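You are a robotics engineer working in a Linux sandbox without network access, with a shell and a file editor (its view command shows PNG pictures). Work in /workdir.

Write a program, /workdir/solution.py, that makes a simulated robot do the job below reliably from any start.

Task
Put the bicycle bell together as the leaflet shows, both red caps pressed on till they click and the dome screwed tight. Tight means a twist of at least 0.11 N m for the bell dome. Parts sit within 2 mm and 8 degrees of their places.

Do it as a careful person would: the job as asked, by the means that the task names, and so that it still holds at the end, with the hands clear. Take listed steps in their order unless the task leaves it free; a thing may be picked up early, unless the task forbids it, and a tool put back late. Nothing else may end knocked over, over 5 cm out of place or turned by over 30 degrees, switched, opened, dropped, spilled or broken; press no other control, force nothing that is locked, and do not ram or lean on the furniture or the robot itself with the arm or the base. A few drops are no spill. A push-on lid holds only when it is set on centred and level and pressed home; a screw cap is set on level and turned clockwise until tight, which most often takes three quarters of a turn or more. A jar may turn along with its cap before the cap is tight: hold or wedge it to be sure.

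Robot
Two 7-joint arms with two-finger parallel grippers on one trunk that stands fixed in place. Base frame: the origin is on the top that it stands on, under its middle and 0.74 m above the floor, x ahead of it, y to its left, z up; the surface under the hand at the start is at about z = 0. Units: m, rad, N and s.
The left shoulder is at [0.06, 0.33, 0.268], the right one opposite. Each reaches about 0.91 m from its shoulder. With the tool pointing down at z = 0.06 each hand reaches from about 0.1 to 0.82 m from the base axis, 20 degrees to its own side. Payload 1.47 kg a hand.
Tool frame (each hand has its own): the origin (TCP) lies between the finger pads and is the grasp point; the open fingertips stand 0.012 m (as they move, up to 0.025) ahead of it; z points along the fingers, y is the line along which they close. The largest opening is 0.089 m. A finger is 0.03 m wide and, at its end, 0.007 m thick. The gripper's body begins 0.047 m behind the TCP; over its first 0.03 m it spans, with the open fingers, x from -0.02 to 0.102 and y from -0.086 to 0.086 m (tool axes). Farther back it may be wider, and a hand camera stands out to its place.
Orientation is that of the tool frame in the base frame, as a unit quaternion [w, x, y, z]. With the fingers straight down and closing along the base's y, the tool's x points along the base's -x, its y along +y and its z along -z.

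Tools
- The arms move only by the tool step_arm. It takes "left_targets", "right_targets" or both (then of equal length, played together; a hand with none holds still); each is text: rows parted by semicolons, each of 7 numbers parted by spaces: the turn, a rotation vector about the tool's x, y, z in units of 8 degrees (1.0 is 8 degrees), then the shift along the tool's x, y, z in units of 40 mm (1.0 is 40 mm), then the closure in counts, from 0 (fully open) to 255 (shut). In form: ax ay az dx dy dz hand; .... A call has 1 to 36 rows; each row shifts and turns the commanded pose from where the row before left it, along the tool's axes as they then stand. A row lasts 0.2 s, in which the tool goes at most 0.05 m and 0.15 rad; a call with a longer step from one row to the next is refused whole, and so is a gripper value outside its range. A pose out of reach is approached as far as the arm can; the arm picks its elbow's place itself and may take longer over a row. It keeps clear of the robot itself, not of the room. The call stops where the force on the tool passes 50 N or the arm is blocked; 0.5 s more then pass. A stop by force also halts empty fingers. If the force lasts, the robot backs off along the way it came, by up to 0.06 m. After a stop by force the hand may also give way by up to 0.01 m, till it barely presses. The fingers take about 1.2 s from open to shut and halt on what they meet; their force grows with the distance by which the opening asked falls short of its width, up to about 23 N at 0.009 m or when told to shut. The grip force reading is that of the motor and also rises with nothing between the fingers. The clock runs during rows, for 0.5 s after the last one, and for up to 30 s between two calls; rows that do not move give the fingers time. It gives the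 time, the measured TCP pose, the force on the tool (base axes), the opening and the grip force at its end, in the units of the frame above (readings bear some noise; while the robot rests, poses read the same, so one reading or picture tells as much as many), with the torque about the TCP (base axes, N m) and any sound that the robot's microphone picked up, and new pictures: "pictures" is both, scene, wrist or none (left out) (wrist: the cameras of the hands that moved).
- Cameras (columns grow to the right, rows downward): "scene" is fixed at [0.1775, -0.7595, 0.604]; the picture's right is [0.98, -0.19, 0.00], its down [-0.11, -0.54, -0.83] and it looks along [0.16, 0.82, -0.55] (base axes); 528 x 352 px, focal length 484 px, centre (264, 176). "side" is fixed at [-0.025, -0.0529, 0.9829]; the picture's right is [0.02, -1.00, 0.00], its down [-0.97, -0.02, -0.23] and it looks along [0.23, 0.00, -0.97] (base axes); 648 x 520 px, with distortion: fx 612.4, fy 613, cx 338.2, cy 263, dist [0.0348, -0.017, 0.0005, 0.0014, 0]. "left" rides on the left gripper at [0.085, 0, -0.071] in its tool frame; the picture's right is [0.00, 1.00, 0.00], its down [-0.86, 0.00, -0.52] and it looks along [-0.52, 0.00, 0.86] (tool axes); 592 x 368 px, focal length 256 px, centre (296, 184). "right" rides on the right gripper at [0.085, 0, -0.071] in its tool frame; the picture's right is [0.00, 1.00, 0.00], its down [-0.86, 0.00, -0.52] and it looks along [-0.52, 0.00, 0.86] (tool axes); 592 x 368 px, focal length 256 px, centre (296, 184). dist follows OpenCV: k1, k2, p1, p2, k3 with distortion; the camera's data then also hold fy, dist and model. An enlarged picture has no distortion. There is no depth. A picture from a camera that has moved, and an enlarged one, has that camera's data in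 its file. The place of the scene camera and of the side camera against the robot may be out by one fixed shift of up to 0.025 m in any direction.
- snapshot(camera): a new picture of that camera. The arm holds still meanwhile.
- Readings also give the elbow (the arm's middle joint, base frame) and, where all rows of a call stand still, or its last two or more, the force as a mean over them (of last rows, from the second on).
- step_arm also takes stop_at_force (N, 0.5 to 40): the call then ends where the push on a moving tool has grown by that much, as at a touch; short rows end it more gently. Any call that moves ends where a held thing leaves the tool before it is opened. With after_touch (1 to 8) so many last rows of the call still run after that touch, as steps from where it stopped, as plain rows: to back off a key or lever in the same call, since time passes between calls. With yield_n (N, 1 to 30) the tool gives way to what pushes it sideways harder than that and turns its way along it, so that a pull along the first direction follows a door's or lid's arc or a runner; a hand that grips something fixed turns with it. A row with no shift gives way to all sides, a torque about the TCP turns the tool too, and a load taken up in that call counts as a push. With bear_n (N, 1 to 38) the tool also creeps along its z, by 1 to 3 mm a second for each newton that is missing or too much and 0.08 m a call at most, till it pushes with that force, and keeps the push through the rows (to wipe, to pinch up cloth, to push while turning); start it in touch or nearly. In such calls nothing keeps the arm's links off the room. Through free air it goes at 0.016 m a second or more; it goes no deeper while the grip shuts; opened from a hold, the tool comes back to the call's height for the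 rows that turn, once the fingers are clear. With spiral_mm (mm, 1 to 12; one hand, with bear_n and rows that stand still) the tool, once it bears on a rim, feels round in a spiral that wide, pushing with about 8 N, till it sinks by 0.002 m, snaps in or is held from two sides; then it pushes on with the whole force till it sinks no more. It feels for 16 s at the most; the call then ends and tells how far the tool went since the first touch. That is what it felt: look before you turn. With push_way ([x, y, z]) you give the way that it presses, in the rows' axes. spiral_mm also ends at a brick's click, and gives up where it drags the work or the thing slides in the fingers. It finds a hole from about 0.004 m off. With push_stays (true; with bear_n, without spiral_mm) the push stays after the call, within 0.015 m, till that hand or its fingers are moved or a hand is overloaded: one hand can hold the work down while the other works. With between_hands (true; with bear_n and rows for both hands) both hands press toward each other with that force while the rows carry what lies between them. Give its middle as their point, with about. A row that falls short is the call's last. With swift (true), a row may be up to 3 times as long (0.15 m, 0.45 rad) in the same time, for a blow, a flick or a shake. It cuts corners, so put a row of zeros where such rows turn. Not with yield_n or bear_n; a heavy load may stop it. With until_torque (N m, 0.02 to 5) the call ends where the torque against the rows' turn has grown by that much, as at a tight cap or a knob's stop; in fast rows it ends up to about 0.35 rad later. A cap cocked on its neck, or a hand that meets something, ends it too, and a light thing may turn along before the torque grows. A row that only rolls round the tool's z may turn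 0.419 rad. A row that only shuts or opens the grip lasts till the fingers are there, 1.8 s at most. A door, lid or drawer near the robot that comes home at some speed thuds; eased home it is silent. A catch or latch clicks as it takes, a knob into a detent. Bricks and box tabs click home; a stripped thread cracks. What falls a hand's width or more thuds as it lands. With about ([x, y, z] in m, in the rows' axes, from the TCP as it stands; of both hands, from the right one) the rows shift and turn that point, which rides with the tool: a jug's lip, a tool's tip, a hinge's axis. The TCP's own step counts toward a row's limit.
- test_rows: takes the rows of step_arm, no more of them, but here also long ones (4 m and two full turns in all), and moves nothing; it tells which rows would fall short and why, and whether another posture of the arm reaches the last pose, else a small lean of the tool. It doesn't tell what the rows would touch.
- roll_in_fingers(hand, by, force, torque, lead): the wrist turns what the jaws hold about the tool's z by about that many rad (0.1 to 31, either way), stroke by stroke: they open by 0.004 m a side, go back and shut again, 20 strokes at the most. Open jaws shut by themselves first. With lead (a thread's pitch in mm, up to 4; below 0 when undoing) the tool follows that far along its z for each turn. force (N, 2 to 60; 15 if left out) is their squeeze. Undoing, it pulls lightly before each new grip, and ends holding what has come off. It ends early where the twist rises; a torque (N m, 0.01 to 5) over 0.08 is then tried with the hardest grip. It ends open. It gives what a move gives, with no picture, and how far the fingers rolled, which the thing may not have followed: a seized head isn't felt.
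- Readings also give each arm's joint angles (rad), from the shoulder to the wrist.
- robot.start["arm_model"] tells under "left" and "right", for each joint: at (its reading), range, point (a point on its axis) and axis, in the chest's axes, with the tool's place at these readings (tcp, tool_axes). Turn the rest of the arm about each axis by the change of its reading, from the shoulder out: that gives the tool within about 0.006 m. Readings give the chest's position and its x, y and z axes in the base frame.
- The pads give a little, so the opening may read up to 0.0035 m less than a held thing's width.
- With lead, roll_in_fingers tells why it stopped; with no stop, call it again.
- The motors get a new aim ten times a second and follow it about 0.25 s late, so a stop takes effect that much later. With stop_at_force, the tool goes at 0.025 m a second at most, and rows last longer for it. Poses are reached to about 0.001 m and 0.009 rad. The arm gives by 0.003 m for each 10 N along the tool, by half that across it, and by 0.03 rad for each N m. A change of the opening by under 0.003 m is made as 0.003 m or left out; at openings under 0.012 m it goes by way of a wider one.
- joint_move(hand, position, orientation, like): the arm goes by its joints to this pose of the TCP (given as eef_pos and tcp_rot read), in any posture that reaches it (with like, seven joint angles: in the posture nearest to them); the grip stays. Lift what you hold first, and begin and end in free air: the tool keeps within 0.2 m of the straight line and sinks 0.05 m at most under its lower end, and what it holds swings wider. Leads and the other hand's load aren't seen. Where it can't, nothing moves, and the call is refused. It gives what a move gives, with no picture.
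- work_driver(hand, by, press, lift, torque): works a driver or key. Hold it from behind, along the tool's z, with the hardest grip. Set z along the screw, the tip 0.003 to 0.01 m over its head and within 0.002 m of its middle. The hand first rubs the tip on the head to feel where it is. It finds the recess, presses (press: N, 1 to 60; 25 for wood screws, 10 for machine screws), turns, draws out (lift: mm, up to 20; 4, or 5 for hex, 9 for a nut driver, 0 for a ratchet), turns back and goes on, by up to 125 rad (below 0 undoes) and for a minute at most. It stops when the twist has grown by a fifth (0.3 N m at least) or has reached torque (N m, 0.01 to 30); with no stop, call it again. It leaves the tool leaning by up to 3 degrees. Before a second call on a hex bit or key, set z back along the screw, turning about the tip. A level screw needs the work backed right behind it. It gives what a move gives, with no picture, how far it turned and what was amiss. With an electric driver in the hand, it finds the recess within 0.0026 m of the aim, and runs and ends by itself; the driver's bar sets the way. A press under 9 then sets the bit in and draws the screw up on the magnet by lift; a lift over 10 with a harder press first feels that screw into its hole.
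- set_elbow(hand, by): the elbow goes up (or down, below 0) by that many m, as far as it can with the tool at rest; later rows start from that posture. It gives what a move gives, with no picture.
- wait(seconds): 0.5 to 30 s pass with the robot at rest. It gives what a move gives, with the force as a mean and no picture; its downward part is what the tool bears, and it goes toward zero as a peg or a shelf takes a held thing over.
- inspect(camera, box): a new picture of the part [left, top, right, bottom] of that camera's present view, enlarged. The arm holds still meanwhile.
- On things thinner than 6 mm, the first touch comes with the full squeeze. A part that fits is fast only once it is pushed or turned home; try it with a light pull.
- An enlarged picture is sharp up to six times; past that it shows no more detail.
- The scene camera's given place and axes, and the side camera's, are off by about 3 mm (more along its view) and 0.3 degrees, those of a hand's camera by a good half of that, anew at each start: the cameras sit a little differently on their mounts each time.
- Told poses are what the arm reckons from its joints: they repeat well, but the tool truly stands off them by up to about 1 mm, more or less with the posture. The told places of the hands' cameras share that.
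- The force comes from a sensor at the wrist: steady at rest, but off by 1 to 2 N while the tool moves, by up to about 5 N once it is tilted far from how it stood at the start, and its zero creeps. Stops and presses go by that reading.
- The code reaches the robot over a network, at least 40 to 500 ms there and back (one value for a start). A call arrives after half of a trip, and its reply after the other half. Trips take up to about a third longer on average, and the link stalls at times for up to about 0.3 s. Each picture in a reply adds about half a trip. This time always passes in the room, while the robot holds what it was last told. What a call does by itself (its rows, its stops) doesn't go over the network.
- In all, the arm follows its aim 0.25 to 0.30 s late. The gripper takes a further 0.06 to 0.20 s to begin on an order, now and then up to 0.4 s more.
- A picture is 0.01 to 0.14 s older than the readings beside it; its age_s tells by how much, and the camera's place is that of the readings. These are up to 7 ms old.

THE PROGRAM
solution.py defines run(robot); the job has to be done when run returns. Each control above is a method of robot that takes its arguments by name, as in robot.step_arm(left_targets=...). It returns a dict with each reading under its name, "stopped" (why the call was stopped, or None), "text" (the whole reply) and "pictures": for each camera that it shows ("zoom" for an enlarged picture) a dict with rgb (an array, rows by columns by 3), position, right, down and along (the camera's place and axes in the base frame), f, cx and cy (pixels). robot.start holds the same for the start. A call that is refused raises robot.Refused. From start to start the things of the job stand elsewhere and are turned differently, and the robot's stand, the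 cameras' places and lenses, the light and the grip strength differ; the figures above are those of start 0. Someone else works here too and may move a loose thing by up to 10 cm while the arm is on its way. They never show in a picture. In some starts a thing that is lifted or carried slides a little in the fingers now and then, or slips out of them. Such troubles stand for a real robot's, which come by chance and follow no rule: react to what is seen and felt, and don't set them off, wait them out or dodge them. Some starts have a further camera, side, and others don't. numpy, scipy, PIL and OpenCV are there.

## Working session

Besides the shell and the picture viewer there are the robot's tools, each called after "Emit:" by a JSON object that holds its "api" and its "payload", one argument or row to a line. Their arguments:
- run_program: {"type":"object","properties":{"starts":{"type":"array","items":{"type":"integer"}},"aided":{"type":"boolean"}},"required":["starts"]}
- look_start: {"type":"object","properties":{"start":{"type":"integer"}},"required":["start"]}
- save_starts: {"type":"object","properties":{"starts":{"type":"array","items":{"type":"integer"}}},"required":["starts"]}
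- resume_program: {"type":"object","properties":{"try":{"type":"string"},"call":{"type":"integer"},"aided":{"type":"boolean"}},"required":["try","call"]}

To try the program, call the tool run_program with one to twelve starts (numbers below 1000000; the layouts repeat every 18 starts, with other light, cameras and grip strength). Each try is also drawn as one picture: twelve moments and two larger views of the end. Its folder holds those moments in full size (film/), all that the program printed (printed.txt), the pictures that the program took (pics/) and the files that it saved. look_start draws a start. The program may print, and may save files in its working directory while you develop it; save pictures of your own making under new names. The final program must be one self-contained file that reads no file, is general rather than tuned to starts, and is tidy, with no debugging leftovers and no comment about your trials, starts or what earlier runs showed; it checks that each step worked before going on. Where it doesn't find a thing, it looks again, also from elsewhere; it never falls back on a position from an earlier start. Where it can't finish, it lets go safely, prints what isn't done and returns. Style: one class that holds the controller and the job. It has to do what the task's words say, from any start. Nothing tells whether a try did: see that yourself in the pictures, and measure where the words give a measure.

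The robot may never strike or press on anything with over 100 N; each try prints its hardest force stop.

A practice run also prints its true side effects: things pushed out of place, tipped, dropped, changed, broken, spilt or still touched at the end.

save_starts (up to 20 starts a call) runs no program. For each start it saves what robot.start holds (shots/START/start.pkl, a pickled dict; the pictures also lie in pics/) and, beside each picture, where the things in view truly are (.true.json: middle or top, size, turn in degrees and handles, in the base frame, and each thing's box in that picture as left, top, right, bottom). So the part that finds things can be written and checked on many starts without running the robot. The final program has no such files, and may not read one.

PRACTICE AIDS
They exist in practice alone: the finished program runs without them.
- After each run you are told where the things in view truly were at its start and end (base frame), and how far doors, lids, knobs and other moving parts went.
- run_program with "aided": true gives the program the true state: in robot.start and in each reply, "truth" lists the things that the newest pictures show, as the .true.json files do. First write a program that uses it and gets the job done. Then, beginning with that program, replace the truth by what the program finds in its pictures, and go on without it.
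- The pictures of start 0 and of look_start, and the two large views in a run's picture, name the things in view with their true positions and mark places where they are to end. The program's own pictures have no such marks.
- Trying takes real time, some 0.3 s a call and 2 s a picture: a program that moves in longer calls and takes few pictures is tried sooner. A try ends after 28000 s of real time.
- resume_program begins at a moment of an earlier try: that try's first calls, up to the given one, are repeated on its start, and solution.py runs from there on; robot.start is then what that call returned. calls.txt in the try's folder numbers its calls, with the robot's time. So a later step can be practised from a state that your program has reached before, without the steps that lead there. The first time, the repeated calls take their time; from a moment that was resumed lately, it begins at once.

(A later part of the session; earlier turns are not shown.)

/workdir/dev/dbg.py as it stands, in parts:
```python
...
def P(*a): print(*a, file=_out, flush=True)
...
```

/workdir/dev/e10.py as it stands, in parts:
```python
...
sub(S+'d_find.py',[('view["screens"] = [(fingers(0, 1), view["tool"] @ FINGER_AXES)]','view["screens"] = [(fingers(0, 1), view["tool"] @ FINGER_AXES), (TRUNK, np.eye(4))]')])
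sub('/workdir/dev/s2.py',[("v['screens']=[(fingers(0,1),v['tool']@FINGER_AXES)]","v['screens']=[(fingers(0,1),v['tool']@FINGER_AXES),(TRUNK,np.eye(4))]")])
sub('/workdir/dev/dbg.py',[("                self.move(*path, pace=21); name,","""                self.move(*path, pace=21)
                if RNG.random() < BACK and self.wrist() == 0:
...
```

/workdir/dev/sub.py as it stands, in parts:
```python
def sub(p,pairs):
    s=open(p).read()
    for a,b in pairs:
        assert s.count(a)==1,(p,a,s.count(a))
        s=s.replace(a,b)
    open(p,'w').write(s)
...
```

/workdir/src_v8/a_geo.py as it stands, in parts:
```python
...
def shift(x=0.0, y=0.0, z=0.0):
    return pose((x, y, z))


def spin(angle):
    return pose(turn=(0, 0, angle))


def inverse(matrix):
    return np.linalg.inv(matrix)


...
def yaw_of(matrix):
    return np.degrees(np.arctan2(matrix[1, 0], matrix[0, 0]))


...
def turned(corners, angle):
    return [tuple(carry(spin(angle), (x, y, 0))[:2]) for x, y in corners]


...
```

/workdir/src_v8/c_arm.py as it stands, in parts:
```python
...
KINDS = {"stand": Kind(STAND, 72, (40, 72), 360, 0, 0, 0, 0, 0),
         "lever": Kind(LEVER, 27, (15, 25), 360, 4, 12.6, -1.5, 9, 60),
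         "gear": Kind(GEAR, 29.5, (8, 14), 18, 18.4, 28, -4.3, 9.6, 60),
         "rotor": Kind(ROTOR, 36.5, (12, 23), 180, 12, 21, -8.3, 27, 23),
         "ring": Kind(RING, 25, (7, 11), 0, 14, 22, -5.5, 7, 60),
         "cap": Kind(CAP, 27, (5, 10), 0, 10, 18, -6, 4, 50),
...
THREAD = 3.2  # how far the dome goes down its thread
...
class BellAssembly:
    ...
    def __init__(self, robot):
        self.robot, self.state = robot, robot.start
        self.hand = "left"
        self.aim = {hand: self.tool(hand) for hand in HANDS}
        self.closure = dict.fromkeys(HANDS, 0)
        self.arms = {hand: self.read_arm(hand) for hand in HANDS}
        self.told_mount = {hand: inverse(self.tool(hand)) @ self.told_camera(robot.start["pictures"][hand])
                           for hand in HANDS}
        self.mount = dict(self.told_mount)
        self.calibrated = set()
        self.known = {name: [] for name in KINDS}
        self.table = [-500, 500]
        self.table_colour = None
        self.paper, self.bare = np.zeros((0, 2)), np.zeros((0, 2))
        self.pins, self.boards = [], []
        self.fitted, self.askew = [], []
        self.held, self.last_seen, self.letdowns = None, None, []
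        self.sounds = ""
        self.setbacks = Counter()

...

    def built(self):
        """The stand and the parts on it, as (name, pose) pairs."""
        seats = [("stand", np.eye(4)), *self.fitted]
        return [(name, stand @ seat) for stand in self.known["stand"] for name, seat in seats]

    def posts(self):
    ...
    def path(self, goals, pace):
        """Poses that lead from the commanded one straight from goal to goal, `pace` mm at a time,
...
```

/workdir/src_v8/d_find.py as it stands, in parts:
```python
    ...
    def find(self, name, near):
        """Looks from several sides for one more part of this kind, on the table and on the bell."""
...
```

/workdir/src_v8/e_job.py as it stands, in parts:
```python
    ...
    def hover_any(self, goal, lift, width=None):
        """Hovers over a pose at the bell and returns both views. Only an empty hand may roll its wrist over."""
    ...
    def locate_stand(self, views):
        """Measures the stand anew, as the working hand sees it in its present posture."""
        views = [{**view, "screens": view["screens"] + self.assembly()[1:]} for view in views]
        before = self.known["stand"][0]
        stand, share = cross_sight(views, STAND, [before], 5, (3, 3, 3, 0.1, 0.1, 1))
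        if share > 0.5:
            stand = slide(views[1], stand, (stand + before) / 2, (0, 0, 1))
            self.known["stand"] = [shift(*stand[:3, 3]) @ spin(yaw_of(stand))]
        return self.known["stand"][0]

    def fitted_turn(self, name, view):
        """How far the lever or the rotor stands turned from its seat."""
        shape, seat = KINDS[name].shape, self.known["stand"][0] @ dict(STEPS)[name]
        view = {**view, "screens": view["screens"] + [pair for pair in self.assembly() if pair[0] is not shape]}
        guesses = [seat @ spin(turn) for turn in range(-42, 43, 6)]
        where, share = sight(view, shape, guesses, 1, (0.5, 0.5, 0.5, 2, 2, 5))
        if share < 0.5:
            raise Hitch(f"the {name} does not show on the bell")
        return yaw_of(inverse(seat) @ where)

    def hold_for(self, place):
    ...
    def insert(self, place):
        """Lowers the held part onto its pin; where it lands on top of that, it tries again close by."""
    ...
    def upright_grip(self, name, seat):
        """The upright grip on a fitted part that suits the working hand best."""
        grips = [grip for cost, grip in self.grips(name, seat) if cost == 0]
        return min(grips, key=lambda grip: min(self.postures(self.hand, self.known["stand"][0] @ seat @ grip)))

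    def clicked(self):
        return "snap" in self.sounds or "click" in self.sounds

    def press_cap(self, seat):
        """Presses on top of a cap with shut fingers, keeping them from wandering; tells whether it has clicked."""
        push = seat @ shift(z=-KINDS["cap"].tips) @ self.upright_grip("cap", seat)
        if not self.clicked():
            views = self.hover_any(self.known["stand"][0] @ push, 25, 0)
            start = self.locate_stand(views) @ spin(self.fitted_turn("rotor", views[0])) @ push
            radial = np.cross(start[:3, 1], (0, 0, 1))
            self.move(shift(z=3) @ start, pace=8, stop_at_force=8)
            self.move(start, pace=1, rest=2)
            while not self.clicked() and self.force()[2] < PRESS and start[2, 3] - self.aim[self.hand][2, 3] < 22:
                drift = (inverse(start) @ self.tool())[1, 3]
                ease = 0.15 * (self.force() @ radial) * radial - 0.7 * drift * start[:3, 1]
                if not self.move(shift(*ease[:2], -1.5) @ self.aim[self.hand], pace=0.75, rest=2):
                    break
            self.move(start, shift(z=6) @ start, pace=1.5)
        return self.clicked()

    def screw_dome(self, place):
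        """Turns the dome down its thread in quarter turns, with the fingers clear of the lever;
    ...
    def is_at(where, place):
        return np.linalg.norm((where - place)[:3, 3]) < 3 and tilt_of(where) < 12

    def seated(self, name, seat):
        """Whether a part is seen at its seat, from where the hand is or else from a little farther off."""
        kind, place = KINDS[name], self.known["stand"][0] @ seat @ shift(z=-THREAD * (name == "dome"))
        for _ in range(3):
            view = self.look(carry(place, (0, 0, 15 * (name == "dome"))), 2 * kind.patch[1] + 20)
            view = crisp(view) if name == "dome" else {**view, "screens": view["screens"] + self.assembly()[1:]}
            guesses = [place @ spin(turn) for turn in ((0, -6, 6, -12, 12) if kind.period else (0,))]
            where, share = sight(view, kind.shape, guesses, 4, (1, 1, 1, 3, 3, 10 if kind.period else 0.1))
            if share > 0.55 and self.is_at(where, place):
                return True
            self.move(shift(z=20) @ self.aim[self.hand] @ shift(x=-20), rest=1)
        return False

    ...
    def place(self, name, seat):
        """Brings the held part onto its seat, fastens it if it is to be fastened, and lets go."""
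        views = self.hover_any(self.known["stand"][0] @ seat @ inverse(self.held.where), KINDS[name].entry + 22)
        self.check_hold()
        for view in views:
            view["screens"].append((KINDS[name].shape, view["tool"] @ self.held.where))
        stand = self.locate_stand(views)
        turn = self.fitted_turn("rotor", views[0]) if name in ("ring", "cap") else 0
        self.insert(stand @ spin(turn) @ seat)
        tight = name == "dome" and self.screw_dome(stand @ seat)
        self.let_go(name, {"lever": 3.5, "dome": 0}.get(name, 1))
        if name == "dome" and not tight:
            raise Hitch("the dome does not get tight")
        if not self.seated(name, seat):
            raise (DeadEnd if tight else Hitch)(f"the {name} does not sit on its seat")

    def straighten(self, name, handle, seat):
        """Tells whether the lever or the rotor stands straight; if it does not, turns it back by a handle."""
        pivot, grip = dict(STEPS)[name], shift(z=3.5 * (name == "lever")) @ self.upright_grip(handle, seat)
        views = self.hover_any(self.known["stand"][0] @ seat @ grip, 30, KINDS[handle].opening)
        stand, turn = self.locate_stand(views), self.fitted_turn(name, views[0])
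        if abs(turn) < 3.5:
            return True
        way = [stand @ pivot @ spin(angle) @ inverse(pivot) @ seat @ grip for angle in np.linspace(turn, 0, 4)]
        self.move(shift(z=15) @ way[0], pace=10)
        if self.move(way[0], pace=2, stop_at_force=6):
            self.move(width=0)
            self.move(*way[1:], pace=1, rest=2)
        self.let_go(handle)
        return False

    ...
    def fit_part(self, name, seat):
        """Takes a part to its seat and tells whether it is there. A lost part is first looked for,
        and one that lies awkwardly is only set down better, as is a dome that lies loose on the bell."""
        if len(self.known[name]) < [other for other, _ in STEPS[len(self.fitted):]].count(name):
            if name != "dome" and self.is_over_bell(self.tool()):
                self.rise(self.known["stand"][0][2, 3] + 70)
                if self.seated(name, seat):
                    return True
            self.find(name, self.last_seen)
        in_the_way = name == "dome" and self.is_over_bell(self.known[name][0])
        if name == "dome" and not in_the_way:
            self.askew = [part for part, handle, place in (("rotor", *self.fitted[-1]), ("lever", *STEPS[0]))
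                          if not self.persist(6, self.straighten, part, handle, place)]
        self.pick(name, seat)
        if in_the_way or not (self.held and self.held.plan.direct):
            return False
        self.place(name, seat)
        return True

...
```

View /workdir/v/d717.png

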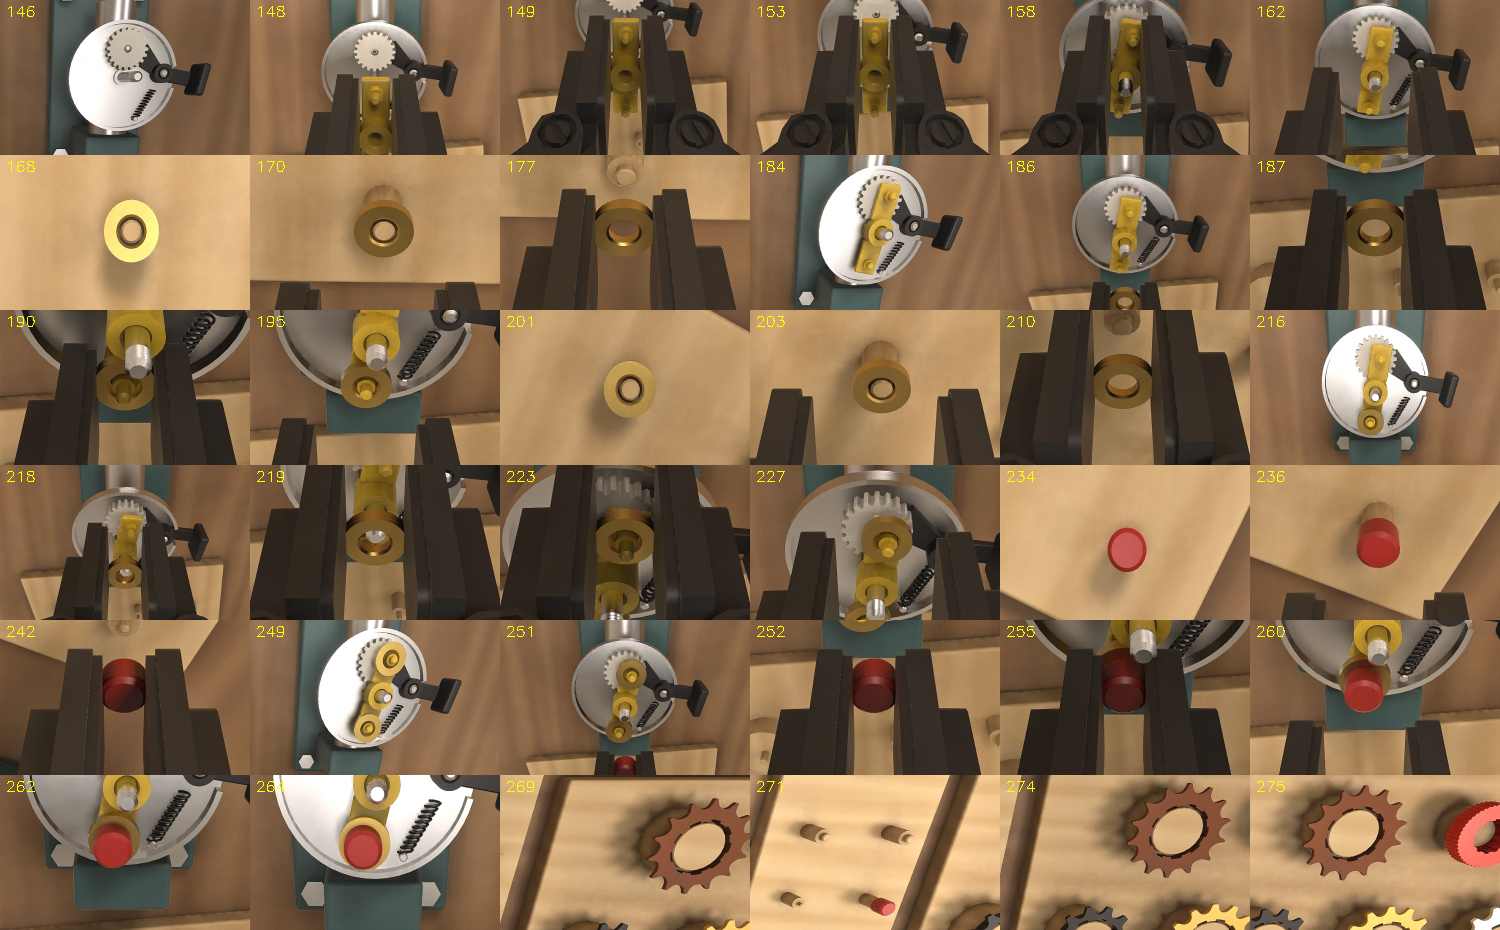

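```bash
cd /workdir; cat > /tmp/ed.py <<'E'
import sys; sys.path.insert(0,'/workdir/dev')
from sub import sub
sub('/workdir/src/c_arm.py',[
('''        self.fitted, self.askew = [], []
''','''        self.fitted, self.askew, self.turns = [], [], {"lever": 0, "rotor": 0}
'''),
('''    def built(self):
        """The stand and the parts on it, as (name, pose) pairs."""
        seats = [("stand", np.eye(4)), *self.fitted]
        return [(name, stand @ seat) for stand in self.known["stand"] for name, seat in seats]
''','''    def on_stand(self, name, seat):
        """The pose of a part at its seat. Rings and caps go round with the rotor, as far as that was seen turned."""
        return self.known["stand"][0] @ spin(self.turns["rotor"] * (name in ("rotor", "ring", "cap"))) @ seat

    def built(self):
        """The stand and the parts on it, as (name, pose) pairs."""
        seats = [("stand", np.eye(4)), *self.fitted] if self.known["stand"] else []
        return [(name, self.on_stand(name, seat)) for name, seat in seats]
'''),
])
sub('/workdir/src/e_job.py',[
('''        """Measures the stand anew, as the working hand sees it in its present posture."""
''','''        """Measures the stand anew, as the working hand sees it in its present posture."""
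'''),
('''    def fitted_turn(self, name, view):
        """How far the lever or the rotor stands turned from its seat."""
''','''    def measure_turn(self, name, view):
        """Notes how far the lever or the rotor stands turned from its seat."""
'''),
('''        return yaw_of(inverse(seat) @ where)
''','''        self.turns[name] = yaw_of(inverse(seat) @ where)
'''),
('''        push = seat @ shift(z=-KINDS["cap"].tips) @ self.upright_grip("cap", seat)
        if not self.clicked():
            views = self.hover_any(self.known["stand"][0] @ push, 25, 0)
            start = self.locate_stand(views) @ spin(self.fitted_turn("rotor", views[0])) @ push
''','''        push = shift(z=-KINDS["cap"].tips) @ self.upright_grip("cap", seat)
        if not self.clicked():
            views = self.hover_any(self.on_stand("cap", seat) @ push, 25, 0)
            self.locate_stand(views)
            self.measure_turn("rotor", views[0])
            start = self.on_stand("cap", seat) @ push
'''),
('''        kind, place = KINDS[name], self.known["stand"][0] @ seat @ shift(z=-THREAD * (name == "dome"))
''','''        kind, place = KINDS[name], self.on_stand(name, seat) @ shift(z=-THREAD * (name == "dome"))
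'''),
('''for turn in ((0, -6, 6, -12, 12) if kind.period else (0,))]''','''for turn in (range(-24, 25, 6) if kind.period else (0,))]'''),
('''        views = self.hover_any(self.known["stand"][0] @ seat @ inverse(self.held.where), KINDS[name].entry + 22)
''','''        views = self.hover_any(self.known["stand"][0] @ seat @ inverse(self.held.where), KINDS[name].entry + 22)
'''),
('''        stand = self.locate_stand(views)
        turn = self.fitted_turn("rotor", views[0]) if name in ("ring", "cap") else 0
        self.insert(stand @ spin(turn) @ seat)
        tight = name == "dome" and self.screw_dome(stand @ seat)
''','''        self.locate_stand(views)
        if name in ("ring", "cap"):
            self.measure_turn("rotor", views[0])
        self.insert(self.on_stand(name, seat))
        tight = name == "dome" and self.screw_dome(self.on_stand(name, seat))
'''),
('''        stand, turn = self.locate_stand(views), self.fitted_turn(name, views[0])
        if abs(turn) < 3.5:
''','''        self.locate_stand(views)
        self.measure_turn(name, views[0])
        stand, turn = self.known["stand"][0], self.turns[name]
        if abs(turn) < 3.5:
'''),
('''            self.known["stand"] = [shift(*stand[:3, 3]) @ spin(yaw_of(stand))]
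        return self.known["stand"][0]
''','''            self.known["stand"] = [shift(*stand[:3, 3]) @ spin(yaw_of(stand))]
'''),
('''            self.find(name, self.last_seen)
''','''            self.find(name, self.last_seen)
            if name != "dome" and self.is_at(self.known[name][0], self.on_stand(name, seat)):
                del self.known[name][0]
                return True
'''),
])
sub('/workdir/dev/dbg.py',[
('''    def fitted_turn(self, name, view):
        r = super().fitted_turn(name, view)
        if sys._getframe(1).f_code.co_name == 'straighten': P('TURN', name, r)
        return r
''','''    def measure_turn(self, name, view):
        super().measure_turn(name, view)
        P('TURN', sys._getframe(1).f_code.co_name, name, round(self.turns[name], 1))
''')])
E
python3 /tmp/ed.py; awk 'length>120' src/*.py; grep -n "fitted_turn\|locate_stand" src/*.py; grep -h "^TURN" runs/0[23]*/trace.txt | awk '{printf "%s %.1f; ", $2, $3}'; echo; grep -h "sight rotor" runs/0[23]*/trace.txt | grep -E "at \[ ?23[45]" | grep -o "yaw [-0-9.]*" | awk '{v=$2; if(v<0)v=-v; printf "%d\n", v}' | sort -n | uniq -c | tr '\n' ' '
```

```text
src/e_job.py:298:    def locate_stand(self, views):
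src/e_job.py:352:            self.locate_stand(views)
src/e_job.py:429:        self.locate_stand(views)
src/e_job.py:444:        self.locate_stand(views)
rotor 0.7; lever 0.2; rotor -8.5; rotor -2.6; lever -16.9; lever 0.1; rotor -0.3; lever 1.9; rotor -5.6; rotor -0.6; lever 0.1; rotor -6.3; rotor -1.0; lever 0.7; rotor 1.0; lever -0.8; rotor 3.1; lever -0.5; rotor -4.8; rotor 5.4; rotor 4.6; rotor 1.2; lever 0.1; rotor 2.5; lever 0.5; rotor -0.9; lever -2.3; rotor -0.2; lever -0.8; rotor 2.1; lever -0.1; rotor 0.2; lever 0.5; rotor -2.5; lever 1.4; rotor 1.1; lever -0.4; rotor -11.2; rotor -2.6; lever -1.5; rotor -6.2; rotor 1.0; lever -9.4; lever 0.1; rotor -8.1; rotor -1.6; lever 0.6; rotor 6.9; rotor 9.3; rotor 1.7; lever -0.5; rotor 10.2; rotor -1.0; lever 0.2; rotor 0.5; lever 0.6; rotor 0.8; lever 1.2; rotor 1.4; lever 1.1; rotor -3.5; rotor 1.6; lever -0.0; rotor 4.8; rotor 0.5; lever 1.2; rotor -5.0; rotor -0.1; lever -0.0; rotor 1.7; lever -5.6; lever 0.1; rotor -3.4; lever -0.1; rotor -0.6; lever -0.3; rotor -2.6; lever -0.7; rotor -2.9; lever -0.7; rotor -3.5; lever 0.1; rotor -2.7; lever -4.6; lever 0.4; rotor -2.8; lever -5.1; lever 0.1; rotor -1.5; lever -6.8; lever 0.7; rotor -2.3; lever 0.7; rotor -1.7; lever 0.5; rotor -1.7; lever -0.9; rotor -1.9; lever -0.9; rotor -2.1; lever 0.6; rotor -3.1; lever 0.0; rotor -3.8; rotor -0.7; lever 0.1; 
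    228 0      53 1      31 2      18 3      15 4       8 5       5 6       3 7       1 8       2 9       2 10       1 11       1 12       2 29       1 30 
```

```bash
cd /workdir; ls; cat dev/mk2.sh; wc -l src/*.py; diff -rq src src_v8
```

```text
__pycache__
dev
pics
runs
shots
solution.py
src
src_v1
src_v2
src_v3
src_v4
src_v5
src_v6
src_v7
src_v8
start0
trace.txt
v
#!/bin/bash
cd /workdir; cat src/[a-y]_*.py "$@" > solution.py
  251 src/a_geo.py
  163 src/b_vis.py
   85 src/b_wsee.py
   71 src/b_xkin.py
  347 src/c_arm.py
  176 src/d_find.py
  516 src/e_job.py
 1609 total
Files src/c_arm.py and src_v8/c_arm.py differ
Files src/e_job.py and src_v8/e_job.py differ
```

```bash
cd /workdir; diff src_v8/e_job.py src/e_job.py; diff src_v8/d_find.py src/d_find.py
```

```text
306d305
<         return self.known["stand"][0]
308,309c307,308
<     def fitted_turn(self, name, view):
<         """How far the lever or the rotor stands turned from its seat."""
---
>     def measure_turn(self, name, view):
>         """Notes how far the lever or the rotor stands turned from its seat."""
316c315
<         return yaw_of(inverse(seat) @ where)
---
>         self.turns[name] = yaw_of(inverse(seat) @ where)
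350c349
<         push = seat @ shift(z=-KINDS["cap"].tips) @ self.upright_grip("cap", seat)
---
>         push = shift(z=-KINDS["cap"].tips) @ self.upright_grip("cap", seat)
352,353c351,354
<             views = self.hover_any(self.known["stand"][0] @ push, 25, 0)
<             start = self.locate_stand(views) @ spin(self.fitted_turn("rotor", views[0])) @ push
---
>             views = self.hover_any(self.on_stand("cap", seat) @ push, 25, 0)
>             self.locate_stand(views)
>             self.measure_turn("rotor", views[0])
>             start = self.on_stand("cap", seat) @ push
404c405
<         kind, place = KINDS[name], self.known["stand"][0] @ seat @ shift(z=-THREAD * (name == "dome"))
---
>         kind, place = KINDS[name], self.on_stand(name, seat) @ shift(z=-THREAD * (name == "dome"))
408c409
<             guesses = [place @ spin(turn) for turn in ((0, -6, 6, -12, 12) if kind.period else (0,))]
---
>             guesses = [place @ spin(turn) for turn in (range(-24, 25, 6) if kind.period else (0,))]
428,431c429,433
<         stand = self.locate_stand(views)
<         turn = self.fitted_turn("rotor", views[0]) if name in ("ring", "cap") else 0
<         self.insert(stand @ spin(turn) @ seat)
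<         tight = name == "dome" and self.screw_dome(stand @ seat)
---
>         self.locate_stand(views)
>         if name in ("ring", "cap"):
>             self.measure_turn("rotor", views[0])
>         self.insert(self.on_stand(name, seat))
>         tight = name == "dome" and self.screw_dome(self.on_stand(name, seat))
442c444,446
<         stand, turn = self.locate_stand(views), self.fitted_turn(name, views[0])
---
>         self.locate_stand(views)
>         self.measure_turn(name, views[0])
>         stand, turn = self.known["stand"][0], self.turns[name]
463a468,470
>             if name != "dome" and self.is_at(self.known[name][0], self.on_stand(name, seat)):
>                 del self.known[name][0]
>                 return True
```

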